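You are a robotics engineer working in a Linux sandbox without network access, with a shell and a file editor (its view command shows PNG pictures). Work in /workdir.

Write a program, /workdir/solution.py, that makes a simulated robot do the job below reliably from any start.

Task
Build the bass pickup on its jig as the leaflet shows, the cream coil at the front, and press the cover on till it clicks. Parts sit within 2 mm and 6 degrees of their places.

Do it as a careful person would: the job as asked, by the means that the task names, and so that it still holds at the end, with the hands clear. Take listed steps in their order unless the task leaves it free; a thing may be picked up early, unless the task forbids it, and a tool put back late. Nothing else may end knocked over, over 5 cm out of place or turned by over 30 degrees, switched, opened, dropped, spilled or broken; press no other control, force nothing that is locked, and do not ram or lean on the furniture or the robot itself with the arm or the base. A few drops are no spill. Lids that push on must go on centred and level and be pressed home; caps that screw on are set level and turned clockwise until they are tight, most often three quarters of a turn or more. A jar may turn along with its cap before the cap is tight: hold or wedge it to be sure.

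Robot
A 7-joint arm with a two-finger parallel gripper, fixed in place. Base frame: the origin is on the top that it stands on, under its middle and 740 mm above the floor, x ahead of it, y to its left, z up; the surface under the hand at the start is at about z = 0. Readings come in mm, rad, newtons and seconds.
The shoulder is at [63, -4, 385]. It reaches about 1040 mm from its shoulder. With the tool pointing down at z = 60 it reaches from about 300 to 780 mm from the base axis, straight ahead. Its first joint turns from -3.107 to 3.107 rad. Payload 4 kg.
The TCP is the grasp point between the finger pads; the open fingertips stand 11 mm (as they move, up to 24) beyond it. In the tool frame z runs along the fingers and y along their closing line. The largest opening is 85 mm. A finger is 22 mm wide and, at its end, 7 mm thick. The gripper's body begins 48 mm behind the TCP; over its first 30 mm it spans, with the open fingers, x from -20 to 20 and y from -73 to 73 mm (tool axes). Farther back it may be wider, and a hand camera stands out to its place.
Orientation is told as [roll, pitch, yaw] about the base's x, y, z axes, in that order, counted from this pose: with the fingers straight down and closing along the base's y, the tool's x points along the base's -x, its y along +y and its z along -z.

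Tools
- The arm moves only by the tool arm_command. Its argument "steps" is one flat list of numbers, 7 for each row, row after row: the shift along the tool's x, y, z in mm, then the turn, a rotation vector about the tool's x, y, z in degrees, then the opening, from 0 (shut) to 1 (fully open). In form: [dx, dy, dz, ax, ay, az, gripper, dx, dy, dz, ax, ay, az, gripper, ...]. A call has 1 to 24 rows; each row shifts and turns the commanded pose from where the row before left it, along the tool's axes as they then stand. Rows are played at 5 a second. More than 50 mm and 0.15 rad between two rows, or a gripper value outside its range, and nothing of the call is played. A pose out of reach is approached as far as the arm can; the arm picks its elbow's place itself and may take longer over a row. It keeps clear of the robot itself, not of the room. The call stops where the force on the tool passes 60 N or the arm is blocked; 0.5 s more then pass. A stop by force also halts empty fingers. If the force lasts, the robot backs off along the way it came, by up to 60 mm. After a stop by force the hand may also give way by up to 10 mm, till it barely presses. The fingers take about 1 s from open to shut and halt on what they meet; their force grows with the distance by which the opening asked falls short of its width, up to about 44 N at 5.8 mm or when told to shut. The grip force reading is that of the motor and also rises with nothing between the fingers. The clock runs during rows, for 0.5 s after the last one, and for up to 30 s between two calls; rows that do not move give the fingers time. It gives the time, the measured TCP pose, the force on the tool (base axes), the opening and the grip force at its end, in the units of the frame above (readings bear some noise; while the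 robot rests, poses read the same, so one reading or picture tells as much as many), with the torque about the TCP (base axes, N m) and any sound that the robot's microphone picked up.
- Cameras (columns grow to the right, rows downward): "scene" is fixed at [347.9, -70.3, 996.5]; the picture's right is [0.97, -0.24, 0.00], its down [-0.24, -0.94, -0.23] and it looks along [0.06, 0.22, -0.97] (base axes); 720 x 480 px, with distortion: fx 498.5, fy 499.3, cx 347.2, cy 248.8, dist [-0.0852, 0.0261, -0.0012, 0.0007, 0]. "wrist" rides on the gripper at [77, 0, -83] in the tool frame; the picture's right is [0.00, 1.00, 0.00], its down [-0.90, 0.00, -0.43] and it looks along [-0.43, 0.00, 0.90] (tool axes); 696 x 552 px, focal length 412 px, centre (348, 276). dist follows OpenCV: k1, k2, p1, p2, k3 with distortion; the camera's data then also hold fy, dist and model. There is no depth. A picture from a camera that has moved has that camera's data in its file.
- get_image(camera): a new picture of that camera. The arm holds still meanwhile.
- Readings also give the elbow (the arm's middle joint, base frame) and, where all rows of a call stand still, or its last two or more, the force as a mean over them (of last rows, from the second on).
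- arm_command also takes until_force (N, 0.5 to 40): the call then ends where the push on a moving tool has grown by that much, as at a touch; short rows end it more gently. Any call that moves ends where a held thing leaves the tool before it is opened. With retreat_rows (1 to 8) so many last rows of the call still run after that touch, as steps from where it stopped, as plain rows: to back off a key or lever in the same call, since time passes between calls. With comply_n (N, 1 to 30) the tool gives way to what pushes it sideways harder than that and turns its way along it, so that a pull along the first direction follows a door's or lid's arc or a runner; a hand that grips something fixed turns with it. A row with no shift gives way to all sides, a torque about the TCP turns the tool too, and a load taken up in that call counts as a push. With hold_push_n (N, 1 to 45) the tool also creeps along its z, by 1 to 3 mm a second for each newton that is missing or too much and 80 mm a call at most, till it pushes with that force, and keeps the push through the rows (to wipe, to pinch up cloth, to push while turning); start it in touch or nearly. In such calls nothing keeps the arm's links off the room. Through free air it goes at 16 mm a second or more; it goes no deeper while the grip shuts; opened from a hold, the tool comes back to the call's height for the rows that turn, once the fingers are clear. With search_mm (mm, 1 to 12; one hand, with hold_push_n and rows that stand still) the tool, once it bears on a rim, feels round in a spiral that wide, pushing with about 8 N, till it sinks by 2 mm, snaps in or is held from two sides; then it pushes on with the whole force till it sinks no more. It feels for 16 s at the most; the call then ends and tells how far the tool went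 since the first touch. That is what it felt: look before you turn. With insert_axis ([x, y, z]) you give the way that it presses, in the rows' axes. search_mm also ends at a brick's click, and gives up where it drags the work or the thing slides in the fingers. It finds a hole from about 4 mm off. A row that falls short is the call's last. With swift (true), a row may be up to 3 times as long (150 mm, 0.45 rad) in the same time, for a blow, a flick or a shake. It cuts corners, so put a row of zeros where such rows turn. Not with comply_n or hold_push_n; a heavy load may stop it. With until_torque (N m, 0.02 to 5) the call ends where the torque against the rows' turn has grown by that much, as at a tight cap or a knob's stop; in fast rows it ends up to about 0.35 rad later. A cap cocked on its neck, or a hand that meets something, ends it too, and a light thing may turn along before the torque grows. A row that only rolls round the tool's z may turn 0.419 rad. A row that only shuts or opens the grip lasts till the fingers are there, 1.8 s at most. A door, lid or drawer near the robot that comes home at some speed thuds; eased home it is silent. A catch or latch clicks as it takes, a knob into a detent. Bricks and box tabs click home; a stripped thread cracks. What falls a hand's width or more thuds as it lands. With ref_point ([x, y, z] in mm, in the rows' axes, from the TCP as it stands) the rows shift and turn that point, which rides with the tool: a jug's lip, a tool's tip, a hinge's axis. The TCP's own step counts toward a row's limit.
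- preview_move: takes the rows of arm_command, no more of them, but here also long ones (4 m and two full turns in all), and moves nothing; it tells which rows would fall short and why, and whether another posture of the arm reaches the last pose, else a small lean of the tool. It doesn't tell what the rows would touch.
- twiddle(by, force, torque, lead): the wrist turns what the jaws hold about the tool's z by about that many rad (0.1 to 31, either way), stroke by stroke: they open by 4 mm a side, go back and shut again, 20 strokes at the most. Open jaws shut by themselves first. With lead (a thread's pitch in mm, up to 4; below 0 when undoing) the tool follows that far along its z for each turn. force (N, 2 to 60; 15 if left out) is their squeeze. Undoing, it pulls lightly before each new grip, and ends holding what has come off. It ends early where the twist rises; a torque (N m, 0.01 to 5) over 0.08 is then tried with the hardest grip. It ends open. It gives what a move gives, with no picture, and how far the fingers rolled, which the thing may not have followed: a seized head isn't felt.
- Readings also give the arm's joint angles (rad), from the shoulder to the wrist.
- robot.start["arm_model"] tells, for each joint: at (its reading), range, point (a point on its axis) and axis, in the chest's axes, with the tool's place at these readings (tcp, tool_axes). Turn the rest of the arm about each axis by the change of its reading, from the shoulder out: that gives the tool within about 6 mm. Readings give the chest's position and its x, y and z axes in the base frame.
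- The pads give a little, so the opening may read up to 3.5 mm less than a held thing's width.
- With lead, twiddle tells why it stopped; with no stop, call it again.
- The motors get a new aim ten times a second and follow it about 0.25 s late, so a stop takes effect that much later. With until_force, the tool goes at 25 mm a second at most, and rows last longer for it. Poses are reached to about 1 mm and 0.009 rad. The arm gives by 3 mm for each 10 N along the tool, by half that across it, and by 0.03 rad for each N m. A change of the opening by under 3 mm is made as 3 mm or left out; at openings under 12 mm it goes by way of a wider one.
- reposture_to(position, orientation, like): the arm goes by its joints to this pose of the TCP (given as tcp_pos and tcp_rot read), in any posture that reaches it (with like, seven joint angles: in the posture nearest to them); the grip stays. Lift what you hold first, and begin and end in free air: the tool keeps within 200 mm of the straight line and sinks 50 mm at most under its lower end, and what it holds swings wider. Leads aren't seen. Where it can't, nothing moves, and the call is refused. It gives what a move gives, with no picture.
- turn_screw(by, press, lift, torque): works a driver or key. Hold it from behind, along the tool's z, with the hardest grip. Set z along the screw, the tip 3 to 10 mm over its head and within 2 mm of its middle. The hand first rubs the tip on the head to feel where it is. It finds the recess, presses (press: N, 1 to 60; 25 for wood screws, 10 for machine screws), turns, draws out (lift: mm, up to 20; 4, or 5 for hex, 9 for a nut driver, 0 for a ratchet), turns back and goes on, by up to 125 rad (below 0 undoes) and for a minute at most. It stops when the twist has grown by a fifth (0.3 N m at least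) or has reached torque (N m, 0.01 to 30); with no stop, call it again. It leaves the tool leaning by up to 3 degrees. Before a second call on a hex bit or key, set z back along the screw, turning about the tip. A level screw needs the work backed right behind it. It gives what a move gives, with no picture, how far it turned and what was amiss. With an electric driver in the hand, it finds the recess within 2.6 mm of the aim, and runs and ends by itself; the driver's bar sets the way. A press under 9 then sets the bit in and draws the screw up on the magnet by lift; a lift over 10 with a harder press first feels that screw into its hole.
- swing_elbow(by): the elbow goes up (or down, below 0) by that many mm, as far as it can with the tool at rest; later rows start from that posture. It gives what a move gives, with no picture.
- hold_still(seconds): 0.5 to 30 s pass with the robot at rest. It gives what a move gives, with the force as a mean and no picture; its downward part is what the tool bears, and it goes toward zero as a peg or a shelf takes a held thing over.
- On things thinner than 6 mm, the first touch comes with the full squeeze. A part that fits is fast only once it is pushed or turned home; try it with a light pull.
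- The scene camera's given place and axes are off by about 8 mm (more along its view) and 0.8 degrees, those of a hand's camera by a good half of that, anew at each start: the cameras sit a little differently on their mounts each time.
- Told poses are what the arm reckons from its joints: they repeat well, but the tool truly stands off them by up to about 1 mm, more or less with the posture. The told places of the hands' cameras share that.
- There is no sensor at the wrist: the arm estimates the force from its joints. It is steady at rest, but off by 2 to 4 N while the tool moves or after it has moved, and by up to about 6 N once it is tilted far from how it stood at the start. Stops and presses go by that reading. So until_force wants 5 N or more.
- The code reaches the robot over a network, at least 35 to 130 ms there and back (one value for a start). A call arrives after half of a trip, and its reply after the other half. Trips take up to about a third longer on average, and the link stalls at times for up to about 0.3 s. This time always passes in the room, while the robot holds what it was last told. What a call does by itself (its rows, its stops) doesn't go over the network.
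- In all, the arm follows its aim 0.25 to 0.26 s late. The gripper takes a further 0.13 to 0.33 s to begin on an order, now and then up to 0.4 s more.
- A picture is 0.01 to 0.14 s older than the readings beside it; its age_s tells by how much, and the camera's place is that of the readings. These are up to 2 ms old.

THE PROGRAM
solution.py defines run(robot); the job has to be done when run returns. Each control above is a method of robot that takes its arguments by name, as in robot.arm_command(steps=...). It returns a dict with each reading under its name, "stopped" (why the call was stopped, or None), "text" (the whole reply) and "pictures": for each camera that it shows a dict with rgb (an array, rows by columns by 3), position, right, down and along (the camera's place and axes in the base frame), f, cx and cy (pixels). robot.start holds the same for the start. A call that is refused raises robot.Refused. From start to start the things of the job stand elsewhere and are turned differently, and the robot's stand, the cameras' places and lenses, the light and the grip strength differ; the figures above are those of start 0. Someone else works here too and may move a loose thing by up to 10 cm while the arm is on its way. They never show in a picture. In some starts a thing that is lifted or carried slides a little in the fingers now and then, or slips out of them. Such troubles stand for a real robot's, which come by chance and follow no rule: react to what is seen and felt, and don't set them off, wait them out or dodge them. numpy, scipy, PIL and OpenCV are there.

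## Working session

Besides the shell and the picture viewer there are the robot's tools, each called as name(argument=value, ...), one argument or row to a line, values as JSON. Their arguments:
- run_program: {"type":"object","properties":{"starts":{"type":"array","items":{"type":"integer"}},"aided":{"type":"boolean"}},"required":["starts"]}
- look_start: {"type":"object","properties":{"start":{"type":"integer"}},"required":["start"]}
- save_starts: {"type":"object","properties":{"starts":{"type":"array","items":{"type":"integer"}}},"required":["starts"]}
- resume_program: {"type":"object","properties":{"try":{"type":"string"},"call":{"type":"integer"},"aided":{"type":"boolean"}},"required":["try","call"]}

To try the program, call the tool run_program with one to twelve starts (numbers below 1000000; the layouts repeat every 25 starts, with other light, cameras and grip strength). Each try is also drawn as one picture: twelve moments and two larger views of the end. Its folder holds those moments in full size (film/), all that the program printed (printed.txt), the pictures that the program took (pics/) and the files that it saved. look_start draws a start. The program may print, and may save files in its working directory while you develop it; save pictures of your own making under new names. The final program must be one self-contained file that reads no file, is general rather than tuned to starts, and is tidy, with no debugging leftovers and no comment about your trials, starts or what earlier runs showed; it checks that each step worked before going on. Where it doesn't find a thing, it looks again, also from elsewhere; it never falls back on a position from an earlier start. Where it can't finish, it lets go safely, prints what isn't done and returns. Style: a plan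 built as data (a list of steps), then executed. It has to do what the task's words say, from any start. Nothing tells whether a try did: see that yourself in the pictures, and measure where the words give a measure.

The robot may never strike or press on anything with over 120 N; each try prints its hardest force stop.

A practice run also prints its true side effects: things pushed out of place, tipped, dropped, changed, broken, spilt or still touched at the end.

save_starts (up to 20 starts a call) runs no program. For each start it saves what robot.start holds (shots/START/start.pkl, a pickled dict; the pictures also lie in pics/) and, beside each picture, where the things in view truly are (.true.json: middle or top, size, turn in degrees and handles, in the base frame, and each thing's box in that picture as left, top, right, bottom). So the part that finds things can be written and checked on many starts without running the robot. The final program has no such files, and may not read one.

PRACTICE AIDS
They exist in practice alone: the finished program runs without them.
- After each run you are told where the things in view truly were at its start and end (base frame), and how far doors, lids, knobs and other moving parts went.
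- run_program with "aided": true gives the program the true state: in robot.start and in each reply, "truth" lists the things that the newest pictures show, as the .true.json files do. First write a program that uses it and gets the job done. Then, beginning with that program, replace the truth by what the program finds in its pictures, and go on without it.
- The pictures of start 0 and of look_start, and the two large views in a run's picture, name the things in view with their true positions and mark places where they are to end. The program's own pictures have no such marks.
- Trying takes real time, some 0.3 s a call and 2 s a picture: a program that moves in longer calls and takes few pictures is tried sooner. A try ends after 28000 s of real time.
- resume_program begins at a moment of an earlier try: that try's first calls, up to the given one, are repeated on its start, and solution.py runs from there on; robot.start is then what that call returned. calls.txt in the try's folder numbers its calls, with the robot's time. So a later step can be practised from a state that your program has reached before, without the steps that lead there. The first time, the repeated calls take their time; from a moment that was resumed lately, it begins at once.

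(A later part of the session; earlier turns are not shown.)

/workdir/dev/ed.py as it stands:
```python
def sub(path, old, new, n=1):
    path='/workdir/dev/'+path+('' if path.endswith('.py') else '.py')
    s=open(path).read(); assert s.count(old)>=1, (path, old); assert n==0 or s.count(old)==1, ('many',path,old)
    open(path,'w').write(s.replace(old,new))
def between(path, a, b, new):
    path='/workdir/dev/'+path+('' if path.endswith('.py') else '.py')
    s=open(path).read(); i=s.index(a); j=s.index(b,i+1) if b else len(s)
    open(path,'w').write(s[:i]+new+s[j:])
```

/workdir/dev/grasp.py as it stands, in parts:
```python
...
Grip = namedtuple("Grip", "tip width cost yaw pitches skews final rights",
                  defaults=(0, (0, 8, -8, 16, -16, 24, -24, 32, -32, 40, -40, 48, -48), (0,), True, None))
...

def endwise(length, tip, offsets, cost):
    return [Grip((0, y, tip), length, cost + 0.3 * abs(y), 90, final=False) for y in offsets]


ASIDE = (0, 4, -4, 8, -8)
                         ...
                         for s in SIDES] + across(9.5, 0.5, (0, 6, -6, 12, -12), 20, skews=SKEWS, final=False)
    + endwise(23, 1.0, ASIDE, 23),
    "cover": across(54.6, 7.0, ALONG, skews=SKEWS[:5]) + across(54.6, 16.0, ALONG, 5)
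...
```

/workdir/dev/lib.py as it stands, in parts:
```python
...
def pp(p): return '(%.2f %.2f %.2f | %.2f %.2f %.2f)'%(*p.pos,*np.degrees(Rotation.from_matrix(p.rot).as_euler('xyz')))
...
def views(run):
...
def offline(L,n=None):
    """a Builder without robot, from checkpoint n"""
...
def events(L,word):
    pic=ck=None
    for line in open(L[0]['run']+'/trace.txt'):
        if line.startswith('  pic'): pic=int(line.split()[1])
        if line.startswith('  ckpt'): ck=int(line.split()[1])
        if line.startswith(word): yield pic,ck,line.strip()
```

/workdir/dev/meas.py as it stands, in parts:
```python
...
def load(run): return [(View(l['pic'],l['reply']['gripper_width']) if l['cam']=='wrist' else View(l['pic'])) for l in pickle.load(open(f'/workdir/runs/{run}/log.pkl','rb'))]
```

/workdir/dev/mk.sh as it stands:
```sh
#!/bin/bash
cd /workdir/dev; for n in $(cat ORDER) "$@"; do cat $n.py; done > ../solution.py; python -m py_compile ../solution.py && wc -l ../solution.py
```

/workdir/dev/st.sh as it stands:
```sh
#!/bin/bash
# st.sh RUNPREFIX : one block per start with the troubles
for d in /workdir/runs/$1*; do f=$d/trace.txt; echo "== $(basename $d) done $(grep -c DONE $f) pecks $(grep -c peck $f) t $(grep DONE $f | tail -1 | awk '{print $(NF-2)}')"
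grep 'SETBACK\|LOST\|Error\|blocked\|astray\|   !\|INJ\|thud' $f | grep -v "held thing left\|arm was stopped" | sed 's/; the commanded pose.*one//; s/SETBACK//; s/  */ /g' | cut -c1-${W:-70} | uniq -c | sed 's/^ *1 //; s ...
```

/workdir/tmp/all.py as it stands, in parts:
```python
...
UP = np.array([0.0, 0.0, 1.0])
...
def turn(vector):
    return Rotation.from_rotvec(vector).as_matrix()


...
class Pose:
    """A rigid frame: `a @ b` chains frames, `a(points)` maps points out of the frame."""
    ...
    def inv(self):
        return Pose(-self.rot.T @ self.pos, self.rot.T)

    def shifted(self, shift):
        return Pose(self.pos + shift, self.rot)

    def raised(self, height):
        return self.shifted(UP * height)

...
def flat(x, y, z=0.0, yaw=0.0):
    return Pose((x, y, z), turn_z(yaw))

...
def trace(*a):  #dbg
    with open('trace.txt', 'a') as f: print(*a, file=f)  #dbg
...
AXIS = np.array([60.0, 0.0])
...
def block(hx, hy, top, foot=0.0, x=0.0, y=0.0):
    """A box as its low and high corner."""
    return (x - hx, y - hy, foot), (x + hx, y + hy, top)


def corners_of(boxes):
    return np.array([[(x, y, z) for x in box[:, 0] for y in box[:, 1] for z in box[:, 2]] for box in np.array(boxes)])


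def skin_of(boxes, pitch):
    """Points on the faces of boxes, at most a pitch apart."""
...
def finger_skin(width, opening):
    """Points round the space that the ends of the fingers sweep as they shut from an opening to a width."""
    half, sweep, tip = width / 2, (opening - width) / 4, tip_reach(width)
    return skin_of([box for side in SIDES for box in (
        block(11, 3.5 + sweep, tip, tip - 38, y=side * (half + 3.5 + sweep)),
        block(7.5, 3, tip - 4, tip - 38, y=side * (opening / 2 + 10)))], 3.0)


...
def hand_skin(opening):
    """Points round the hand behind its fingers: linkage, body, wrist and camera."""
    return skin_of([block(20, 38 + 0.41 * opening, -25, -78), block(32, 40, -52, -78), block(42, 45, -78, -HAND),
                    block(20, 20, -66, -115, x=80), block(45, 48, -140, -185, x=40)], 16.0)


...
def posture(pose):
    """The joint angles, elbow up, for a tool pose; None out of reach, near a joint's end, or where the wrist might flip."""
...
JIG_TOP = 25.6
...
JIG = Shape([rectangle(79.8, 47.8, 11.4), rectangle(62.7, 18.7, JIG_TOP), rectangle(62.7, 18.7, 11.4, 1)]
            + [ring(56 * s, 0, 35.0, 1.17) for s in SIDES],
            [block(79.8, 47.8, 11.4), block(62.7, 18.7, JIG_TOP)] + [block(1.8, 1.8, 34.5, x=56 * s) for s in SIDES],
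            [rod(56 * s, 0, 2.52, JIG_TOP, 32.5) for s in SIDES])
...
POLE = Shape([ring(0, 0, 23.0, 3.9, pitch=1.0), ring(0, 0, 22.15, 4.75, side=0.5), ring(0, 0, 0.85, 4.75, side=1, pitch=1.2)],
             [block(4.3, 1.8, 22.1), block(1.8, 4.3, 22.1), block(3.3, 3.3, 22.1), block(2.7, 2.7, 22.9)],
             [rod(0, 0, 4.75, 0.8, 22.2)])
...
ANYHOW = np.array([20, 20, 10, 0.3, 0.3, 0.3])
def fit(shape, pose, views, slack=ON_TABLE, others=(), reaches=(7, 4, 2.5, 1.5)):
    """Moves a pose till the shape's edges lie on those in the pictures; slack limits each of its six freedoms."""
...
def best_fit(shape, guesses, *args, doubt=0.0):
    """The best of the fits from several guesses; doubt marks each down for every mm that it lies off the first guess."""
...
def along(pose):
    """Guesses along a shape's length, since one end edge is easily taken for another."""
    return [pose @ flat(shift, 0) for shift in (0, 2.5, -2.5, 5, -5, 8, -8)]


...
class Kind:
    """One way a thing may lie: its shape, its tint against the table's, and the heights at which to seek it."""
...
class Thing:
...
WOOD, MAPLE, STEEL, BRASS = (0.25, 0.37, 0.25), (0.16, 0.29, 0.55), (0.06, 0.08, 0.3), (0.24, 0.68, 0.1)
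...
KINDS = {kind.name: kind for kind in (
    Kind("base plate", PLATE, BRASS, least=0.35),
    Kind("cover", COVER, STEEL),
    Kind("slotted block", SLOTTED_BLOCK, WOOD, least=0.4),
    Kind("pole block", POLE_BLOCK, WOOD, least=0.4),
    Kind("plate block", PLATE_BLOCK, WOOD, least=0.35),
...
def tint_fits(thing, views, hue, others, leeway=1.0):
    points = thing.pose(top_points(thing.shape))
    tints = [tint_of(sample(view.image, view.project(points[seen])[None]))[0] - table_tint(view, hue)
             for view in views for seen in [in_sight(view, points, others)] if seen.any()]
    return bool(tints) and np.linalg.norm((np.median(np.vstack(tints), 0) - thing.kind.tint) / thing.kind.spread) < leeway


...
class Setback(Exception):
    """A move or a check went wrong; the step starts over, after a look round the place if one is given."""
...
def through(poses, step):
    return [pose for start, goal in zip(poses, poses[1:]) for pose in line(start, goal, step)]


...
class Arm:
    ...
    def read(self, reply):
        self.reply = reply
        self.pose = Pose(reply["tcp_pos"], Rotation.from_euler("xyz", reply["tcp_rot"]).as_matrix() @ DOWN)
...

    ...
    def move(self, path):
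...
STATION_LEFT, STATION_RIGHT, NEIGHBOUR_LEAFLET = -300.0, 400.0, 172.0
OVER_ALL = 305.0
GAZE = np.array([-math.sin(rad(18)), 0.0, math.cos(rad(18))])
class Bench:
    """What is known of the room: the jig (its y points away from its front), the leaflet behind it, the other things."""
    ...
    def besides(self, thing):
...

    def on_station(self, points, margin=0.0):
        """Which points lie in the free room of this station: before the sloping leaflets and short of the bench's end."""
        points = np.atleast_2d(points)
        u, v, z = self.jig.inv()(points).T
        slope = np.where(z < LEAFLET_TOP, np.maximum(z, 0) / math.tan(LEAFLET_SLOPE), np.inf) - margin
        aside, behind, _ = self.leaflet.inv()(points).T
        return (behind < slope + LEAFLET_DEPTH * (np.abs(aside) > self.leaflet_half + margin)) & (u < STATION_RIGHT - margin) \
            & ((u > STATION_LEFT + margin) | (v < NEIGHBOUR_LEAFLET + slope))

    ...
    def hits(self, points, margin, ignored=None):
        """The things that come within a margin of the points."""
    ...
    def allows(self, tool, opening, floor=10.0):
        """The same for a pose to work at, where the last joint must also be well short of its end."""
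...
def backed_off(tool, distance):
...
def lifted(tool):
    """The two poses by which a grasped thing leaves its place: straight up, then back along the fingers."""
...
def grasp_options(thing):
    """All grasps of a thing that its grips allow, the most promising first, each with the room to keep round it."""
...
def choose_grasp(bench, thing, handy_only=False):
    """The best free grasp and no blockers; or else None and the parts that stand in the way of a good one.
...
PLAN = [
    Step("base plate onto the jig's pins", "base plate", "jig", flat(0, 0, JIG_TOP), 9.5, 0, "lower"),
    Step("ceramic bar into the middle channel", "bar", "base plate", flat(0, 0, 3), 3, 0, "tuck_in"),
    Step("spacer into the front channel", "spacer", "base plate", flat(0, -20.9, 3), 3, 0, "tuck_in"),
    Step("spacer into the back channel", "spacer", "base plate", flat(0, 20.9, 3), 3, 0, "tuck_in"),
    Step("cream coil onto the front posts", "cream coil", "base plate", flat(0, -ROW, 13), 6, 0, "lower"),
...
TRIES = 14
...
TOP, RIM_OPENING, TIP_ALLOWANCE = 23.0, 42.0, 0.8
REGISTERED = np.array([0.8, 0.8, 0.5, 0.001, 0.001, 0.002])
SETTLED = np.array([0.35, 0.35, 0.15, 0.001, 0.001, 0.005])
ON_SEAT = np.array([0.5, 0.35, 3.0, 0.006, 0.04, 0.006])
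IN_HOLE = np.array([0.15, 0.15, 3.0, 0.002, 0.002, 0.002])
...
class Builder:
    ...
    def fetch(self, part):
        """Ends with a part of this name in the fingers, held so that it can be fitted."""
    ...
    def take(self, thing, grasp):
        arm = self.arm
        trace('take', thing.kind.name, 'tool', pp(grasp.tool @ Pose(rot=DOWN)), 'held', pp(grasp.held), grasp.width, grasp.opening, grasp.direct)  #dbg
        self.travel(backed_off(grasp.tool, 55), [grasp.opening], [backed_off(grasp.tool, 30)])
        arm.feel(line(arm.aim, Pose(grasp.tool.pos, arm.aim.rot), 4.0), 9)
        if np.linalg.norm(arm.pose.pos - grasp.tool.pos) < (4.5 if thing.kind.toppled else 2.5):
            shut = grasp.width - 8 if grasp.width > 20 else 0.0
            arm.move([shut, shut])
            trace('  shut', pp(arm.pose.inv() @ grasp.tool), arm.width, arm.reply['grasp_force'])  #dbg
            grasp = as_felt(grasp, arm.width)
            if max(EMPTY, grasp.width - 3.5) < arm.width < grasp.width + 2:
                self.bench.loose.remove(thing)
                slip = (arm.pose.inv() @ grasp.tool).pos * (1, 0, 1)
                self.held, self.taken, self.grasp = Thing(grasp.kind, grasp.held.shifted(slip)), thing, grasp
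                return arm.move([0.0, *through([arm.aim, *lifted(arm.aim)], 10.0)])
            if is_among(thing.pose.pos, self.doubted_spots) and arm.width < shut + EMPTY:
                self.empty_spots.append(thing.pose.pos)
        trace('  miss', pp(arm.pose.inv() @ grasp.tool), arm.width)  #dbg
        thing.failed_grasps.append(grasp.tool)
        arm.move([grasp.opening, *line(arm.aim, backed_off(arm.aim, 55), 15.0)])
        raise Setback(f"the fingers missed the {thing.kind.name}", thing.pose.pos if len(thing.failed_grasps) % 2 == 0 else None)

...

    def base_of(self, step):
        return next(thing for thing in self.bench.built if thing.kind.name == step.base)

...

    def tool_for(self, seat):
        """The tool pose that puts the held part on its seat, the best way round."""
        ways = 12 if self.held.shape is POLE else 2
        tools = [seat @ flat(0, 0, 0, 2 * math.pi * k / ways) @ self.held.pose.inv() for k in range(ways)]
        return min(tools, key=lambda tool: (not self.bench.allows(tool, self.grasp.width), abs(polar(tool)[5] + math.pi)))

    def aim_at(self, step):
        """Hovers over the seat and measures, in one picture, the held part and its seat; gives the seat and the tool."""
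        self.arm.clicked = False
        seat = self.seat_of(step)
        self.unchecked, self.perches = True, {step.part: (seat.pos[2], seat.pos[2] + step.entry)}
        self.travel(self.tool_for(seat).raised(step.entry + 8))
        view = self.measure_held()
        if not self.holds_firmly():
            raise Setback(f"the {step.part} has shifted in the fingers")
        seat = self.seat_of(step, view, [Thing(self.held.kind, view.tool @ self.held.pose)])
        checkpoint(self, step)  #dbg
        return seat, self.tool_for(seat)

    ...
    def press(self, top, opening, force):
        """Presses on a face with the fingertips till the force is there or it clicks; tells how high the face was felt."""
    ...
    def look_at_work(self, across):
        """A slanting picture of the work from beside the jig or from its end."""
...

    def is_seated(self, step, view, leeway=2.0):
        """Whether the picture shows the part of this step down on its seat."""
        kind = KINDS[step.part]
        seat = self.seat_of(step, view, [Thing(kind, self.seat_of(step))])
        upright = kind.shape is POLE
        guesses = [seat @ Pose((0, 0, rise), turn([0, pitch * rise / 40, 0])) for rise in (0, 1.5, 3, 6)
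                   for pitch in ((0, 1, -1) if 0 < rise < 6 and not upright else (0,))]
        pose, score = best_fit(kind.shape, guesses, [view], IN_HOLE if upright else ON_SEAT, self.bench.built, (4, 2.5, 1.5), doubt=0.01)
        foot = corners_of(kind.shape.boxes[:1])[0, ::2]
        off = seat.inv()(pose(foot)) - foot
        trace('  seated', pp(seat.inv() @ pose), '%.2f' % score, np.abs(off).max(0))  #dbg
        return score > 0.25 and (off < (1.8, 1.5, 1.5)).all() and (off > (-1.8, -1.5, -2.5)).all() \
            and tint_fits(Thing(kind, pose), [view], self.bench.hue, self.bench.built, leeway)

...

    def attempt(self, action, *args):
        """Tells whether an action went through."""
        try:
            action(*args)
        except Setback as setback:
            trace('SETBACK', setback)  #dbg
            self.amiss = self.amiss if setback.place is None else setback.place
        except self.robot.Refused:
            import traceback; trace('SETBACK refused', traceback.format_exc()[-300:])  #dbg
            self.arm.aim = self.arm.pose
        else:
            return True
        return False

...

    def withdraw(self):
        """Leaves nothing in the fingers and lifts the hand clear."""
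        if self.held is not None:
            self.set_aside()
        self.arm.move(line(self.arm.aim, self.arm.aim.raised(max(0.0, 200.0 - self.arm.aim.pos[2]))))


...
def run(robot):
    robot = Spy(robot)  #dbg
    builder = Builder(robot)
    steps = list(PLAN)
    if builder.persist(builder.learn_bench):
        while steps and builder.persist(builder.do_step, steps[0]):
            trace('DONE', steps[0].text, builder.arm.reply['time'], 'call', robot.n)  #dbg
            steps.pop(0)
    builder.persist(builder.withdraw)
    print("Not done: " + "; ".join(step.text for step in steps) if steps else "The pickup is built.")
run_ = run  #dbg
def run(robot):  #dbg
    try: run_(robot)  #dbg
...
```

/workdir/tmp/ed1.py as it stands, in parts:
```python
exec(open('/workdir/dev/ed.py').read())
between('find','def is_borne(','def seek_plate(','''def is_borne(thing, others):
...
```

View /workdir/runs/029_start109/film.png

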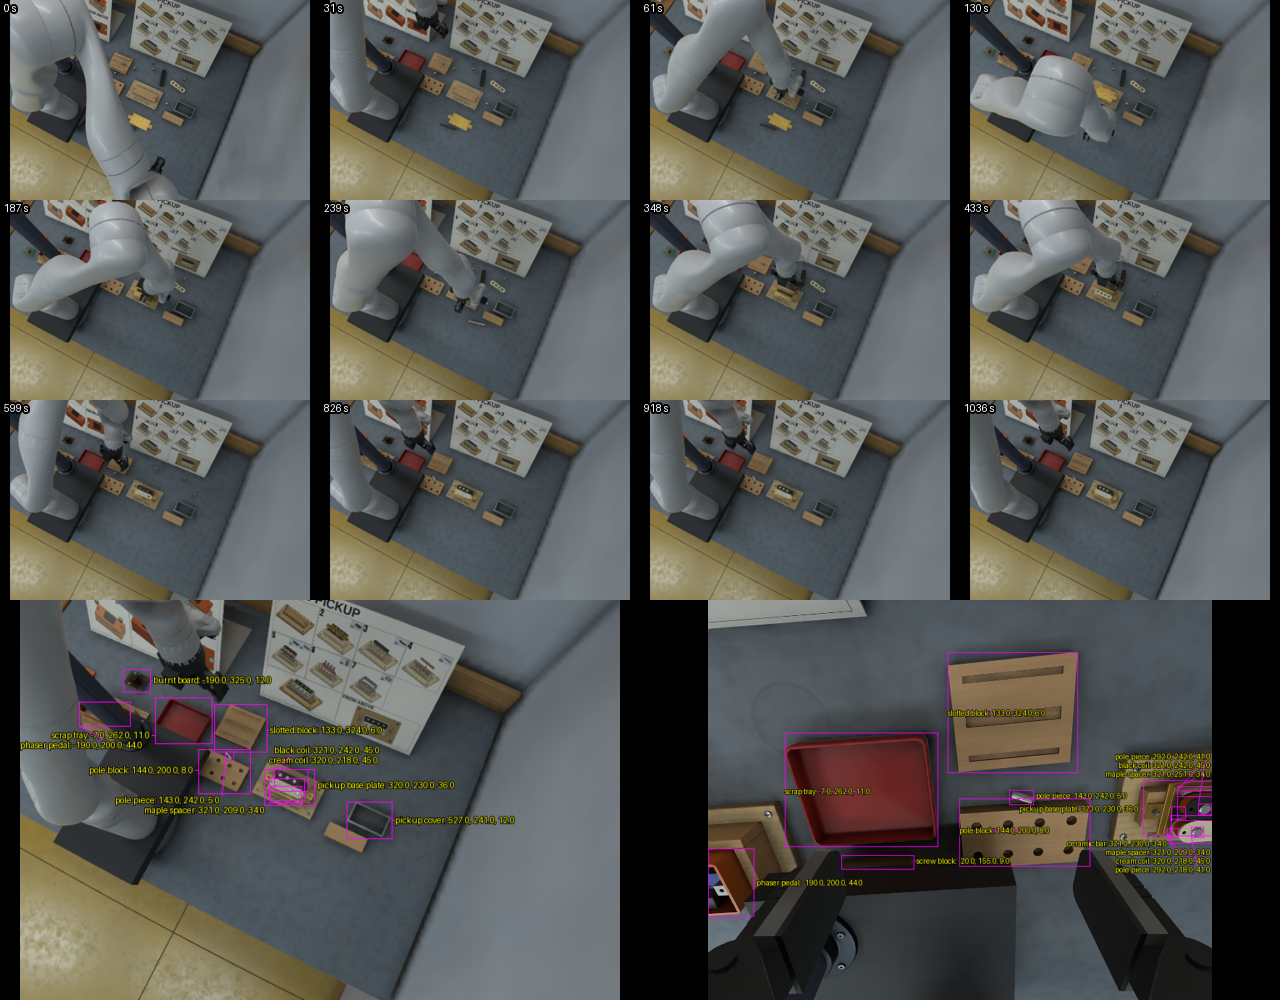

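```bash
cd /workdir && tail -12 runs/029_start109/trace.txt | cut -c1-120; cat > tmp/q.py <<'E'
exec(open('/workdir/dev/lib.py').read())
import collections,re
V,L=views('029_start109')
cks=sorted(int(p.split('_')[-1][:-4]) for p in glob.glob(L[0]['run']+'/state_*.pkl'))
b,step,s=offline(L,cks[-1])
for t in b.bench.loose: print(t.kind.name,pp(t.pose))
th=[t for t in b.bench.loose if 'lying' in t.kind.name][0]
bench=b.bench
C=collections.Counter()
for cost,margin,skew,g in grasp_options(th):
    tool=g.tool
    fingers = tool(finger_skin(g.width, g.opening)); fingers[:, 2] = np.maximum(fingers[:, 2], th.pose.pos[2] + margin + 2.5)
    reach=[posture(p) is not None for p in [tool, backed_off(tool, 55)] + lifted(tool)]
    al=all(bench.allows(p,g.opening) for p in [tool, backed_off(tool, 55)] + lifted(tool))
    hit=[h.kind.name for h in bench.hits(fingers, margin, th)]; hh=[h.kind.name for h in bench.hits(tool(hand_skin(round(g.opening))), 8, th)]
    C[(g.width,all(reach),al,tuple(hit),tuple(hh))]+=1
for k,v in sorted(C.items()): print(k,v)
E
python tmp/q.py
```

```text
   stock lying pole piece 0.56 (142.41 240.59 0.09 | 0.00 0.00 160.82)
SETBACK no way to grasp the lying pole piece
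  pic 163 t 1022.4
  pic 164 t 1024.4
  pic 165 t 1026.8
  pic 166 t 1029.0
   stock tray 0.72 (-7.82 261.52 -0.99 | 0.00 0.00 -0.12)
   stock plate block 0.91 (494.42 179.73 -0.62 | 0.00 0.00 0.05)
   stock cover 0.83 (526.99 240.85 -0.49 | 0.00 0.00 -0.42)
   stock slotted block 0.88 (132.68 323.17 0.44 | 0.00 0.00 1.41)
   stock pole block 0.88 (143.64 199.55 0.44 | 0.00 0.00 -0.01)
   stock lying pole piece 0.62 (143.09 243.04 0.31 | 0.00 0.00 157.10)
tray (-7.82 261.52 -0.95 | 0.05 0.00 -0.12)
plate block (494.42 179.73 -0.67 | 0.05 0.00 0.05)
cover (526.99 240.85 -0.50 | 0.05 0.00 -0.42)
slotted block (132.99 323.07 -0.21 | 0.05 0.00 1.44)
pole block (144.10 199.43 0.08 | 0.05 0.00 -0.06)
lying pole piece (142.94 241.49 -0.18 | -0.04 -0.01 166.76)
(9.5, False, False, ('pole block',), ()) 1642
(9.5, False, False, ('pole block',), ('bar', 'cream coil', 'black coil')) 3
(9.5, False, False, ('pole block',), ('base plate',)) 6
(9.5, False, False, ('pole block',), ('base plate', 'bar', 'cream coil', 'black coil')) 3
(9.5, False, False, ('pole block',), ('base plate', 'bar', 'spacer', 'cream coil', 'black coil', 'pole piece', 'pole piece')) 3
(9.5, False, False, ('pole block',), ('base plate', 'spacer')) 3
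(9.5, False, False, ('pole block',), ('jig',)) 30
(9.5, False, False, ('pole block',), ('jig', 'base plate')) 12
(9.5, False, False, ('pole block',), ('jig', 'base plate', 'bar', 'cream coil', 'black coil')) 3
(9.5, False, False, ('pole block',), ('jig', 'base plate', 'bar', 'spacer', 'cream coil', 'black coil', 'pole piece', 'pole piece')) 3
(9.5, False, False, ('pole block',), ('jig', 'base plate', 'cream coil', 'black coil')) 3
(9.5, False, False, ('pole block',), ('jig', 'base plate', 'spacer')) 3
(9.5, False, False, ('pole block',), ('jig', 'pole block')) 3
(9.5, False, False, ('pole block',), ('pole block',)) 6
(9.5, False, False, ('pole block',), ('spacer',)) 3
(9.5, False, False, ('pole block',), ('tray',)) 91
(9.5, False, False, ('slotted block', 'pole block'), ()) 125
(9.5, False, False, ('slotted block', 'pole block'), ('tray',)) 11
(9.5, True, False, ('pole block',), ()) 275
(9.5, True, False, ('pole block',), ('black coil',)) 2
(9.5, True, False, ('pole block',), ('cream coil', 'black coil')) 3
(9.5, True, False, ('pole block',), ('jig',)) 6
(9.5, True, False, ('pole block',), ('jig', 'base plate', 'bar', 'spacer', 'cream coil', 'black coil', 'pole piece', 'pole piece')) 3
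(9.5, True, False, ('pole block',), ('jig', 'base plate', 'bar', 'spacer', 'cream coil', 'black coil', 'pole piece', 'pole piece', 'pole piece')) 12
(9.5, True, False, ('pole block',), ('jig', 'base plate', 'bar', 'spacer', 'cream coil', 'black coil', 'pole piece', 'pole piece', 'pole piece', 'pole piece')) 9
(9.5, True, False, ('pole block',), ('jig', 'base plate', 'bar', 'spacer', 'cream coil', 'black coil', 'pole piece', 'pole piece', 'pole piece', 'pole piece', 'pole piece')) 9
(9.5, True, False, ('pole block',), ('jig', 'base plate', 'bar', 'spacer', 'spacer', 'cream coil', 'black coil', 'pole piece', 'pole piece', 'pole piece', 'pole piece', 'pole piece', 'pole piece', 'pole block')) 3
(9.5, True, False, ('pole block',), ('jig', 'base plate', 'cream coil')) 3
(9.5, True, False, ('pole block',), ('jig', 'base plate', 'cream coil', 'black coil')) 3
(9.5, True, False, ('pole block',), ('jig', 'base plate', 'cream coil', 'pole piece')) 6
(9.5, True, False, ('pole block',), ('jig', 'base plate', 'spacer', 'cream coil')) 3
(9.5, True, False, ('pole block',), ('jig', 'base plate', 'spacer', 'cream coil', 'black coil', 'pole piece')) 7
(9.5, True, False, ('pole block',), ('jig', 'base plate', 'spacer', 'cream coil', 'black coil', 'pole piece', 'pole piece')) 6
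(9.5, True, False, ('pole block',), ('jig', 'black coil')) 2
(9.5, True, False, ('pole block',), ('slotted block',)) 6
(9.5, True, False, ('pole block',), ('tray',)) 75
(9.5, True, False, ('pole block',), ('tray', 'pole block')) 6
(9.5, True, False, ('pole block',), ('tray', 'slotted block')) 22
(9.5, True, False, ('slotted block', 'pole block'), ()) 25
(9.5, True, False, ('slotted block', 'pole block'), ('black coil',)) 1
(9.5, True, False, ('slotted block', 'pole block'), ('jig',)) 6
(9.5, True, False, ('slotted block', 'pole block'), ('jig', 'base plate', 'spacer', 'cream coil', 'black coil', 'pole piece')) 2
(9.5, True, False, ('slotted block', 'pole block'), ('jig', 'black coil')) 1
(9.5, True, False, ('slotted block', 'pole block'), ('tray',)) 5
(9.5, True, False, ('slotted block', 'pole block'), ('tray', 'slotted block')) 2
(9.5, True, True, ('pole block',), ()) 164
(9.5, True, True, ('pole block',), ('base plate', 'bar', 'spacer', 'cream coil', 'black coil', 'pole piece', 'pole piece')) 3
(9.5, True, True, ('pole block',), ('base plate', 'spacer', 'black coil')) 3
(9.5, True, True, ('pole block',), ('base plate', 'spacer', 'black coil', 'pole piece')) 3
(9.5, True, True, ('pole block',), ('base plate', 'spacer', 'cream coil', 'black coil', 'pole piece', 'pole block')) 3
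(9.5, True, True, ('pole block',), ('black coil',)) 3
(9.5, True, True, ('pole block',), ('cream coil', 'black coil')) 3
(9.5, True, True, ('pole block',), ('jig',)) 10
(9.5, True, True, ('pole block',), ('jig', 'base plate', 'bar', 'spacer', 'cream coil', 'black coil', 'pole piece', 'pole piece')) 27
(9.5, True, True, ('pole block',), ('jig', 'base plate', 'bar', 'spacer', 'cream coil', 'black coil', 'pole piece', 'pole piece', 'pole piece')) 12
(9.5, True, True, ('pole block',), ('jig', 'base plate', 'bar', 'spacer', 'cream coil', 'black coil', 'pole piece', 'pole piece', 'pole piece', 'pole piece')) 9
(9.5, True, True, ('pole block',), ('jig', 'base plate', 'cream coil', 'black coil')) 6
(9.5, True, True, ('pole block',), ('jig', 'base plate', 'spacer', 'black coil')) 6
(9.5, True, True, ('pole block',), ('jig', 'base plate', 'spacer', 'black coil', 'pole piece')) 15
(9.5, True, True, ('pole block',), ('jig', 'base plate', 'spacer', 'black coil', 'pole piece', 'pole piece')) 3
(9.5, True, True, ('pole block',), ('jig', 'black coil')) 2
(9.5, True, True, ('slotted block', 'pole block'), ()) 17
(9.5, True, True, ('slotted block', 'pole block'), ('jig',)) 5
(9.5, True, True, ('slotted block', 'pole block'), ('jig', 'base plate', 'spacer', 'black coil')) 3
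(9.5, True, True, ('slotted block', 'pole block'), ('jig', 'black coil')) 1
(23, False, False, (), ()) 4
(23, False, False, ('pole block',), ()) 236
(23, True, False, (), ()) 1
(23, True, False, (), ('slotted block',)) 1
(23, True, False, ('pole block',), ()) 74
(23, True, False, ('pole block',), ('slotted block',)) 14
(23, True, True, ('pole block',), ()) 45
(23, True, True, ('pole block',), ('slotted block',)) 15
```

```bash
cd /workdir && cat > tmp/q.py <<'E'
import glob,collections,numpy as np
S=collections.defaultdict(list)
for d in sorted(glob.glob('/workdir/runs/02[279]_*')):
    n=0; lines=open(d+'/trace.txt').read().split('\n')
    for i,l in enumerate(lines):
        if l.startswith('DONE'): n+=1
        if l.startswith('  base') and not (d.endswith('104') and n>=3):
            S[(min(n,6) if n<10 else 10 if n<14 else 14,'aim' if 'ckpt' in lines[i+1] else 'look')].append((float(l.split()[-1]),d[-12:]))
for k in sorted(S):
    v=sorted(S[k]); print(k,len(v),np.round(np.percentile([x for x,_ in v],[5,50]),2),v[:3])
E
python tmp/q.py; cat dev/fit.py
```

```text
(0, 'aim') 31 [0.68 0.79] [(0.54, '029_start109'), (0.64, '029_start121'), (0.71, '029_start103')]
(0, 'look') 32 [0.81 0.87] [(0.71, '/027_start58'), (0.8, '/027_start53'), (0.81, '029_start103')]
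(1, 'aim') 31 [0.57 0.64] [(0.54, '/027_start60'), (0.55, '/027_start50'), (0.59, '/022_start22')]
(1, 'look') 31 [0.62 0.73] [(0.59, '029_start109'), (0.61, '029_start103'), (0.62, '/022_start21')]
(2, 'aim') 31 [0.48 0.57] [(0.46, '/022_start17'), (0.46, '/027_start60'), (0.49, '029_start103')]
(2, 'look') 32 [0.68 0.76] [(0.66, '/022_start21'), (0.68, '/022_start23'), (0.68, '029_start103')]
(3, 'aim') 30 [0.58 0.65] [(0.36, '029_start103'), (0.57, '/022_start22'), (0.6, '029_start109')]
(3, 'look') 30 [0.6 0.7] [(0.59, '029_start103'), (0.6, '029_start109'), (0.61, '/022_start20')]
(4, 'aim') 30 [0.43 0.55] [(0.4, '029_start109'), (0.43, '/022_start11'), (0.44, '/022_start21')]
(4, 'look') 30 [0.6  0.69] [(0.58, '029_start103'), (0.6, '/022_start20'), (0.6, '/022_start23')]
(5, 'aim') 29 [0.5  0.61] [(0.48, '029_start103'), (0.5, '/027_start60'), (0.51, '/027_start50')]
(5, 'look') 29 [0.56 0.62] [(0.54, '/027_start60'), (0.56, '/027_start53'), (0.57, '/027_start50')]
(6, 'aim') 116 [0.64 0.84] [(0.33, '/027_start64'), (0.39, '/022_start15'), (0.43, '/027_start60')]
(6, 'look') 116 [0.74 0.85] [(0.69, '029_start103'), (0.7, '029_start103'), (0.71, '/027_start53')]
(10, 'aim') 115 [0.33 0.71] [(0.22, '/027_start50'), (0.26, '/027_start57'), (0.28, '/027_start60')]
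(10, 'look') 115 [0.49 0.72] [(0.35, '/027_start64'), (0.39, '/027_start77'), (0.43, '/027_start64')]
(14, 'aim') 28 [0.46 0.63] [(0.4, '/022_start23'), (0.42, '029_start103'), (0.52, '/027_start53')]


def in_sight(view, points, things):
    seen = view.shows(points)
    for thing in things:
        into = thing.pose.inv()
        if np.linalg.norm(into(points[0])) < thing.shape.reach + 160:
            seen &= ~hidden_by(thing.shape.boxes, into(points), into(view.camera.pos))
    return seen


def match(view, shape, pose, others, reach):
    """Compares the edges of a shape with a picture.

    Gives, for each edge point in sight, how its place in the picture changes with the shape's pose (6 columns)
    and with the camera's (6 more), how far off it is in pixels, and how clear the edge is.
    """
    eye = pose.inv()(view.camera.pos)
    local, tangents = shape.seen_from(eye)
    points = pose(local)
    seen = ~hidden_by(shape.boxes, local, eye) & in_sight(view, points, others) if len(local) else np.zeros(0, bool)
    if not seen.any():
        return np.zeros((0, 12)), np.zeros(0), np.zeros(0)
    normal, miss, clarity = view.edges_near(points[seen], tangents[seen] @ pose.rot.T, reach)
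    ahead = view.camera.inv()(points[seen])
    gain = np.c_[normal, -np.sum(normal * ahead[:, :2], 1) / ahead[:, 2]] * view.focal[0] / ahead[:, 2:]
    own = gain @ view.camera.rot.T @ pose.rot
    return np.c_[own, np.cross(local[seen], own), -gain, -np.cross(ahead, gain)], miss, clarity


def solve(matches, reach, slack, strayed):
    """The step that best explains the matches, with outliers played down, and how well they then agree (0 to 1)."""
    slopes, miss, clarity = map(np.concatenate, zip(*matches))
    slopes, stiffness = slopes[:, :len(slack)], 1 / np.square(slack)
    step = np.zeros(len(slack))
    for scale in np.geomspace(reach, 0.3 * reach, 5):
        weight = clarity / (1 + ((miss - slopes @ step) / scale) ** 2) ** 2 / scale ** 2 / 4
        step = np.linalg.solve(slopes.T * weight @ slopes + np.diag(stiffness),
                               slopes.T @ (weight * miss) - stiffness * strayed)
    return step, np.sum(clarity * np.exp(-((miss - slopes @ step) / 0.9) ** 2)) / (len(miss) + 5)


def stepped(pose, step):
    return pose @ Pose(step[:3], turn(step[3:6]))


ON_TABLE = np.array([20, 20, 0.6, 0.002, 0.002, 0.3])
AS_BEFORE = np.array([20, 20, 0.15, 0.002, 0.002, 0.3])
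LEVEL_REST = np.array([20, 20, 2.0, 0.002, 0.002, 0.3])
ROLLING = np.array([0, 0, 0, 0.15, 0, 0])
PROPPED = np.array([20, 20, 10, 0.06, 0.3, 0.3])
ANYHOW = np.array([20, 20, 10, 0.3, 0.3, 0.3])


def fit(shape, pose, views, slack=ON_TABLE, others=(), reaches=(7, 4, 2.5, 1.5)):
    """Moves a pose till the shape's edges lie on those in the pictures; slack limits each of its six freedoms."""
    strayed, score = np.zeros(6), 0.0
    for reach in reaches:
        step, score = solve([match(view, shape, pose, others, reach) for view in views], reach, slack, strayed)
        pose, strayed = stepped(pose, step), strayed + step
    return pose, score


def best_fit(shape, guesses, *args, doubt=0.0):
    """The best of the fits from several guesses; doubt marks each down for every mm that it lies off the first guess."""
    ends = corners_of(shape.boxes[:1])[0]

    def merit(result):
        return result[1] - doubt * np.linalg.norm(result[0](ends) - guesses[0](ends), axis=1).mean()
    return max((fit(shape, guess, *args) for guess in guesses), key=merit)


def along(pose):
    """Guesses along a shape's length, since one end edge is easily taken for another."""
    return [pose @ flat(shift, 0) for shift in (0, 2.5, -2.5, 5, -5, 8, -8)]


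def calibrate(jig, mount, views, height_slack=1.0):
    """Finds the jig's pose together with the way the wrist camera sits on its mount."""
    slack = np.array([30, 30, height_slack, 0.002, 0.002, 0.2, 8, 8, 8, 0.012, 0.012, 0.012])
    strayed = np.zeros(12)
    for reach in (20, 14, 9, 6, 4, 2.5, 1.5, 1.5):
        step, score = solve([match(view, JIG, jig, (), reach) for view in views], reach, slack, strayed)
        jig, mount, strayed = stepped(jig, step), stepped(mount, step[6:]), strayed + step
        for view in views:
            view.camera = view.tool @ mount
    return jig, mount, score
```

```bash
cd /workdir && cat > tmp/e.py <<'E'
exec(open('/workdir/dev/ed.py').read())
between('job','    def base_of(self, step):','    def tool_for(self, seat):','''    def sighted(self, thing, view, in_view):
        """Where one picture shows a built thing, and how well; the jig in that picture takes out the camera's error."""
        bench, jig = self.bench, self.bench.built[0]
        seen = fit(JIG, jig.pose, [view], REGISTERED, [*bench.besides(jig), in_view])[0]
        pose, score = fit(thing.shape, seen @ jig.pose.inv() @ thing.pose, [view], SETTLED,
                          [*bench.besides(thing), in_view], (4, 2.5, 1.5))
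        trace('  base', (seen.pos - jig.pose.pos), pp(thing.pose.inv() @ pose), '%.2f' % score)  #dbg
        return pose, score

    def seat_of(self, step, view=None, in_view=None):
        """Where the part of this step belongs: as reckoned, or as a picture shows it, with one more thing in view."""
        base = next(thing for thing in self.bench.built if thing.kind.name == step.base)
        return (base.pose if view is None else self.sighted(base, view, in_view)[0]) @ step.seat

''')
sub('job','seat = self.seat_of(step, view, [Thing(self.held.kind, view.tool @ self.held.pose)])','seat = self.seat_of(step, view, Thing(self.held.kind, view.tool @ self.held.pose))')
sub('job','seat = self.seat_of(step, view, [Thing(kind, self.seat_of(step))])','seat = self.seat_of(step, view, Thing(kind, self.seat_of(step)))')
E
cat dev/ed.py; python tmp/e.py; cat > tmp/q.py <<'E'
exec(open('/workdir/dev/lib.py').read())
import collections
def trace(*a): pass
S=collections.defaultdict(list)
for d in sys.argv[1:]:
    V,L=views(d)
    for pic,ck,line in events(L,'  seated'):
        b,step,s=offline(L,ck)
        if len(b.bench.built)<2: continue
        sc=b.sighted(b.bench.built[1],V[pic],Thing(KINDS[step.part],b.seat_of(step)))[1]
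        S[d].append(round(sc,2))
    print(d,' '.join('%d'%(100*x) for x in S[d]))
E
(python tmp/q.py 027_start50 027_start53 027_start57 027_start60 027_start64 029_start104 > tmp/o1 &  python tmp/q.py 027_start77 029_start103 029_start109 022_start21 022_start23 022_start20 022_start15 > tmp/o2; wait; cat tmp/o1 tmp/o2)
```

```text
def sub(path, old, new, n=1):
    path='/workdir/dev/'+path+('' if path.endswith('.py') else '.py')
    s=open(path).read(); assert s.count(old)>=1, (path, old); assert n==0 or s.count(old)==1, ('many',path,old)
    open(path,'w').write(s.replace(old,new))
def between(path, a, b, new):
    path='/workdir/dev/'+path+('' if path.endswith('.py') else '.py')
    s=open(path).read(); i=s.index(a); j=s.index(b,i+1) if b else len(s)
    open(path,'w').write(s[:i]+new+s[j:])
027_start50 68 72 65 62 56 59 60 57 57 64 56 56 57
027_start53 65 71 64 61 56 62 63 56 56 51 56 51 59
027_start57 77 80 76 73 64 69 70 66 70 64 69 65 66
027_start60 67 75 66 64 54 65 59 50 59 60 56 62 60
027_start64 67 68 64 61 56 70 57 67 56 56 48 60 68
029_start104 81 82 34 25 36 28 33bash:  9182 Killed                     python tmp/q.py 027_start77 029_start103 029_start109 022_start21 022_start23 022_start20 022_start15 > tmp/o2
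```

```bash
cd /workdir && cat > tmp/e.py <<'E'
exec(open('/workdir/dev/ed.py').read())
between('job','    def is_seated(self, step, view, leeway=2.0):','    def attempt(self, action, *args):','''    def plate_shows(self, step, view):
        """Whether the plate, once fitted, still shows on its pins."""
        return step is PLAN[0] or self.sighted(self.bench.built[1], view, Thing(KINDS[step.part], self.seat_of(step)))[1] > 0.39

    def is_seated(self, step, view, leeway=2.0):
        """Whether the picture shows the part of this step down on its seat."""
        kind = KINDS[step.part]
        seat = self.seat_of(step, view, Thing(kind, self.seat_of(step)))
        upright = kind.shape is POLE
        guesses = [seat @ Pose((0, 0, rise), turn([0, pitch * rise / 40, 0])) for rise in (0, 1.5, 3, 6)
                   for pitch in ((0, 1, -1) if 0 < rise < 6 and not upright else (0,))]
        pose, score = best_fit(kind.shape, guesses, [view], IN_HOLE if upright else ON_SEAT, self.bench.built, (4, 2.5, 1.5), doubt=0.01)
        foot = corners_of(kind.shape.boxes[:1])[0, ::2]
        off = seat.inv()(pose(foot)) - foot
        trace('  seated', pp(seat.inv() @ pose), '%.2f' % score, np.abs(off).max(0))  #dbg
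        return score > 0.25 and (off < (1.8, 1.5, 1.5)).all() and (off > (-1.8, -1.5, -2.5)).all() \\
            and tint_fits(Thing(kind, pose), [view], self.bench.hue, self.bench.built, leeway) and self.plate_shows(step, view)

    def inspect(self, step):
        """Tells whether the part sits, by its click or by a picture from either of two sides; gives the pictures too."""
        views, seated = [], self.arm.clicked and step.way == "snap_on"
        for across in (True, False):
            if not seated:
                views.append(self.look_at_work(across))
                seated = step.way != "snap_on" and self.is_seated(step, views[-1])
        self.unchecked = False
        return seated, views

    def fell_into_place(self, step):
        """Whether a part has found its seat by itself: one that is listed there, or was over the work and is missed."""
        bench = self.bench
        parts = [thing for thing in bench.loose if thing.kind.part == step.part]
        there = [thing for thing in parts if np.linalg.norm(thing.pose.pos - self.seat_of(step).pos) < 4]
        missed = self.unchecked and len(parts) < sum(later.part == step.part for later in self.steps_left)
        if self.held or not (there or missed):
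            return False
        seated = self.arm.clicked if step.way == "snap_on" else \\
            all(self.is_seated(step, self.look_at_work(across), 1.2) for across in (True, False))
        self.unchecked = False
        bench.loose = [thing for thing in bench.loose if not (seated and thing in there)]
        return seated

    def take_back(self, step, thing, views):
        """Counts a part that does not sit as loose again, and all the work with it if the plate has left its pins."""
        bench = self.bench
        if not any(self.plate_shows(step, view) for view in views):
            self.perches.update({fitted.kind.part: (fitted.pose.pos[2],) for fitted in bench.built[2:]})
            del bench.built[1:]
            raise Setback("the base plate has left its pins", bench.jig.pos)
        guesses = along(thing.pose) + along(self.seat_of(step))
        thing.pose, thing.score = best_fit(thing.shape, guesses, views, ANYHOW, bench.things)
        trace('  astray', pp(self.seat_of(step).inv() @ thing.pose), '%.2f' % thing.score)  #dbg
        if thing.score < 0.45 or step.part == "spacer":
            self.unchecked = True
            raise Setback(f"the {step.part} is not on its seat", bench.jig.pos)
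        bench.loose.append(thing)
        raise Setback(f"the {step.part} does not sit right")

    # ---- working through the plan

    @property
    def steps_left(self):
        return PLAN[max(0, len(self.bench.built) - 1):]

    def do_next_step(self):
        step = self.steps_left[0]
        if not self.fell_into_place(step):
            self.fetch(step.part)
            thing = getattr(self, step.way)(step, *self.aim_at(step))
            seated, views = self.inspect(step)
            if not seated and thing.shape is POLE:
                self.press(self.seat_of(step).raised(TOP), 0.0, 8)
                seated, views = self.inspect(step)
            if not seated:
                self.take_back(step, thing, views)
        self.bench.built.append(Thing(KINDS[step.part], self.seat_of(step)))
        self.perches = {}
        trace('DONE', step.text, self.arm.reply['time'], 'call', self.robot.n)  #dbg

''')
between('job','    def attempt(self, action, *args):','    def withdraw(self):','''    def attempt(self, action):
        """Tells whether an action went through."""
        try:
            action()
        except Setback as setback:
            trace('SETBACK', setback)  #dbg
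            self.amiss = self.amiss if setback.place is None else setback.place
        except self.robot.Refused:
            import traceback; trace('SETBACK refused', traceback.format_exc()[-300:])  #dbg
            self.arm.aim = self.arm.pose
        else:
            return True
        return False

    def persist(self, action):
        """Tries an action till it works; tells whether it did."""
        for _ in range(TRIES):
            if self.attempt(action):
                return True
            if not self.attempt(self.recover):
                self.attempt(self.recover)
        return False

''')
between('job','    steps = list(PLAN)\n','run_ = run  #dbg','''    if builder.persist(builder.learn_bench):
        for _ in range(3 * len(PLAN)):
            if not builder.steps_left or not builder.persist(builder.do_next_step):
                break
    builder.persist(builder.withdraw)
    left = [step.text for step in builder.steps_left]
    print("Not done: " + "; ".join(left) if left else "The pickup is built.")
''')
sub('job','''                return arm.move([0.0, *through([arm.aim, *lifted(arm.aim)], 10.0)])''','''                free = arm.aim.shifted(self.bench.way_out(thing))
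                return arm.move([0.0, *through([arm.aim, free, *lifted(free)], 10.0)])''')
sub('bench','''    def on_station(self, points, margin=0.0):''','''    def way_out(self, thing):
        """The shift that draws a thing out from under the plate, where that overhangs the jig's block."""
        u, v, z = self.jig.inv()(thing.pose(skin_of(thing.shape.boxes, 3.0))).T
        under = v[(np.abs(u) < 52) & (np.abs(v) < OVERHANG) & (z < JIG_TOP - 6)]
        if len(self.built) < 2 or not len(under):
            return np.zeros(3)
        return self.jig.rot @ (0, math.copysign(OVERHANG - np.abs(under).min(), under.mean()), 0.5)

    def on_station(self, points, margin=0.0):''')
sub('bench','OVER_ALL = 305.0','OVER_ALL, OVERHANG = 305.0, 31.0')
sub('grasp','''def endwise(length, tip, offsets, cost):
    return [Grip((0, y, tip), length, cost + 0.3 * abs(y), 90, final=False) for y in offsets]''','''def endwise(length, tip, offsets, cost, **more):
    return [Grip((0, y, tip), length, cost + 0.3 * abs(y), 90, final=False, **more) for y in offsets]''')
sub('grasp','''    + endwise(23, 1.0, ASIDE, 23),''','''    + endwise(23, 1.0, ASIDE + (10.5, -10.5), 23, skews=(0, 7, -7, 14, -14, 22, -22, 30, -30)),''')
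E
python tmp/e.py; cat dev/x2.py dev/rs.py; grep -n "skew" dev/grasp.py | tail -8
```

```text
def run(robot):
    builder, k, tool = restore(robot, '/workdir/runs/024_start52/state_97.pkl')
    step = PLAN[k]; seat = builder.seat_of(step)
    builder.unchecked, builder.perches = True, {step.part: (seat.pos[2], seat.pos[2] + step.entry)}
    builder.arm.aim = builder.arm.pose
    try:
        builder.recover(None)
        for step in PLAN[k:k + 2]:
            trace('DONE' if builder.persist(builder.do_step, step) else 'FAILED', step.text)
    except Exception:
        import traceback; trace(traceback.format_exc())
    pickle.dump(LOG, open('log.pkl', 'wb'))


def restore(robot, path):
    s = pickle.load(open(path, 'rb'))
    robot.start['pictures'] = robot.get_image(camera='wrist')['pictures']
    robot = Spy(robot)
    b = Builder(robot)
    P = lambda p: None if p is None else Pose(*p)
    T = lambda ts: [Thing(KINDS.get(n) or Kind("jig", JIG, WOOD), P(p)) for n, p in ts]
    b.bench.jig, b.bench.leaflet, b.bench.hue = P(s['jig']), P(s['leaflet']), s['hue']
    b.bench.leaflet_half = LEAFLET_HALF + 10
    b.arm.mount, b.arm.aim, b.arm.opening = P(s['mount']), P(s['aim']), s['opening']
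    b.bench.loose, b.bench.built = T(s['loose']), T(s['built'])
    b.held = (T(s['held']) or [None])[0]
    g = s['grasp']
    b.grasp = g and Grasp(P(g[0]), P(g[1]), KINDS[g[2]], *g[3:])
    robot.n = int(path.split('_')[-1][:-4])
    return b, s['step'], P(s['tool'])
74:            tool = thing.pose @ flat(*grip.tip[:2], 0, rad(skew)) @ flat(-grip.tip[0], -grip.tip[1]) @ tool_on(grip, pitch, flip)
75:            direct = grip.final and not skew and abs(pitch) <= 16
76:            cost = grip.cost + 12 * (not direct) + 0.2 * abs(skew) + abs(polar(tool)[5] + math.pi) \
82:            span = grip.width / math.cos(rad(skew)) + 22 * abs(math.tan(rad(skew)))
86:                    options.append((cost + more_cost, margin, skew, Grasp(tool, held, KINDS[name], grip.width, opening, direct)))
97:    for _, margin, skew, grasp in grasp_options(thing):
111:        if skew:
121:    """A spacer that lies askew may roll either way between the closing fingers; their opening tells which.
```

```bash
cd /workdir && cat > tmp/t_wall.py <<'E'
exec(open('/workdir/dev/lib.py').read())
def trace(*a): pass
def bench_of(run,stepno):
    for f in sorted(glob.glob(f'/workdir/runs/{run}/state_*.pkl'),key=lambda p:int(p.split('_')[-1][:-4])):
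        s=pickle.load(open(f,'rb'))
        if s['step']==stepno: break
    b=Bench(); P=lambda p: Pose(*p)
    T=lambda ts:[Thing(KINDS.get(n) or Kind("jig",JIG,WOOD),P(p)) for n,p in ts]
    b.jig,b.leaflet,b.leaflet_half=P(s['jig']),P(s['leaflet']),222
    b.loose,b.built=T(s['loose']),T(s['built']); return b
if __name__=='__main__':
  rng=np.random.default_rng(int(sys.argv[1])); name=sys.argv[2]
  runs=sorted(os.path.basename(d) for d in glob.glob('/workdir/runs/02[27]_*') if not d.endswith('59'))
  kind=KINDS[name]; bad=0;N=int(sys.argv[3]); hx,hy=np.abs(kind.shape.boxes[:,:,:2]).max((0,1))+(1 if 'pole' in name else 0,1.45 if 'lying' in name else 0)
  for i in range(N):
    run=runs[rng.integers(len(runs))]; b=bench_of(run,12)
    walls=[t for t in b.things if t.kind.name in('jig','slotted block','pole block','plate block','tray')]
    while True:
        w=walls[rng.integers(len(walls))]; h=w.shape.boxes[0,1]; side=rng.integers(4); a=rng.choice([0,rng.uniform(-.6,.6),rng.uniform(-1.5,1.5)])
        d=hx*abs(math.sin(a))+hy*math.cos(a)+rng.choice([0.2,rng.uniform(0,6)])
        pose=w.pose@flat(0,0,0,side*math.pi/2)@flat(rng.uniform(-1,1)*h[side%2],h[1-side%2]+d,0,a); pose=flat(*pose.pos[:2],0,pose.yaw)
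        th=Thing(kind,pose)
        if not b.hits(pose(skin_of(kind.shape.boxes,3.))+UP,0) and pose.pos[0]>130: break
    b.loose.append(th); t0=time.time(); g,bl=choose_grasp(b,th)
    if g is None and not bl: bad+=1; print(run,w.kind.name,'r %.0f'%np.linalg.norm(pose.pos[:2]-AXIS),np.round(b.jig.inv()(pose.pos)),'ang %.0f d %.1f'%(np.degrees(a),d),'%.1fs'%(time.time()-t0))
  print(name,bad,'of',N)
E
(timeout 550 python tmp/t_wall.py 1 "lying pole piece" 60 > tmp/o1 & timeout 550 python tmp/t_wall.py 2 "flat spacer" 60 > tmp/o2; wait; cat tmp/o1 tmp/o2)
```

```text
022_start1 plate block r 829 [246. -91.  -0.] ang 0 d 6.3 3.1s
022_start22 slotted block r 438 [-190.   14.    0.] ang -8 d 8.9 21.9s
027_start77 pole block r 321 [-212.  -78.    0.] ang 2 d 5.4 7.0s
022_start16 slotted block r 420 [-252.   77.   -0.] ang 26 d 9.8 10.5s
022_start23 plate block r 818 [223. -21.  -1.] ang -30 d 11.1 3.8s
027_start58 plate block r 841 [256. -80.   0.] ang 12 d 7.3 2.4s
022_start5 pole block r 221 [-245.  -35.    0.] ang 0 d 5.0 6.8s
lying pole piece 7 of 60
022_start18 pole block r 380 [-245.   -4.   -1.] ang 0 d 5.2 9.4s
022_start19 tray r 275 [-353.  -25.    1.] ang 0 d 5.2 5.5s
022_start5 slotted block r 297 [-215.   46.    0.] ang 0 d 5.2 6.8s
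022_start17 pole block r 437 [-196.   23.    0.] ang 20 d 18.5 7.8s
022_start16 pole block r 418 [-210.    9.   -0.] ang 0 d 5.2 9.1s
027_start58 plate block r 824 [239. -74.   0.] ang 0 d 8.3 2.7s
027_start56 slotted block r 543 [-153.  152.    0.] ang 19 d 18.2 3.0s
027_start60 tray r 386 [-260.   30.   -0.] ang 0 d 5.2 10.6s
022_start11 tray r 335 [-284.  -27.   -0.] ang 0 d 6.3 6.7s
022_start23 plate block r 820 [230. -45.  -1.] ang 0 d 5.2 1.6s
022_start16 plate block r 834 [245. -55.  -0.] ang 22 d 20.1 1.7s
flat spacer 11 of 60
```

```bash
cd /workdir && dev/mk.sh && N=40 W=50 dev/st.sh 029_start103
```

```text
1690 ../solution.py
== 029_start103 done 15 pecks 12 t 1447.1
INJ base plate 54;LOST base plate [ 150.46 -583.99 89.72] [ 150. -58;LOST base plate [ 78.01 -602.04 40.36] [ 77.7 -602;INJ carry bar [ 14. -88. 99.];LOST bar [ 142.3 -334.3 100. ] [ 230.3 -331.3 100.;INJ carry bar [ 2. -30. 99.];LOST bar [ 200.59 -322.07 100. ] [ 230.5 -323.2 70;INJ carry spacer [ -6. -11. 98.];LOST spacer [ 219.97 -314.95 100. ] [ 208.5 -346.6;INJ carry spacer [-15. -21. 70.];LOST spacer [ 209.45 -305.44 71.58] [ 209.1 -305.2;LOST spacer [ 208.64 -325.33 89.87] [ 208.1 -336.4;LOST spacer [ 330.99 -155.69 60.36] [ 331.1 -160.2;LOST spacer [ 79.96 -402.44 100. ] [ 76.9 -401.8 1;the fingers missed the flat spacer;LOST spacer [ 45.67 -401.16 100. ] [ 47.6 -401.2 2;the flat spacer is not where it was;the fingers missed the flat spacer;blocked by pole piece;the pole piece is not where it was;INJ black coil 47;LOST black coil [ 310.81 -382.12 80.16] [ 310.9 -3;INJ pole piece 26;LOST pole piece [ 394.38 -362.9 64.47] [ 394.4 -36;the fingers missed the lying pole piece;the lying pole piece is not where it was;INJ pole piece 53;LOST pole piece [ 390.55 -238.92 92.04] [ 389.4 -2;the lying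 pole piece is not where it was;INJ cover 34;LOST cover [ 299.66 -531.16 62.44] [ 299.5 -531.6 ;
```

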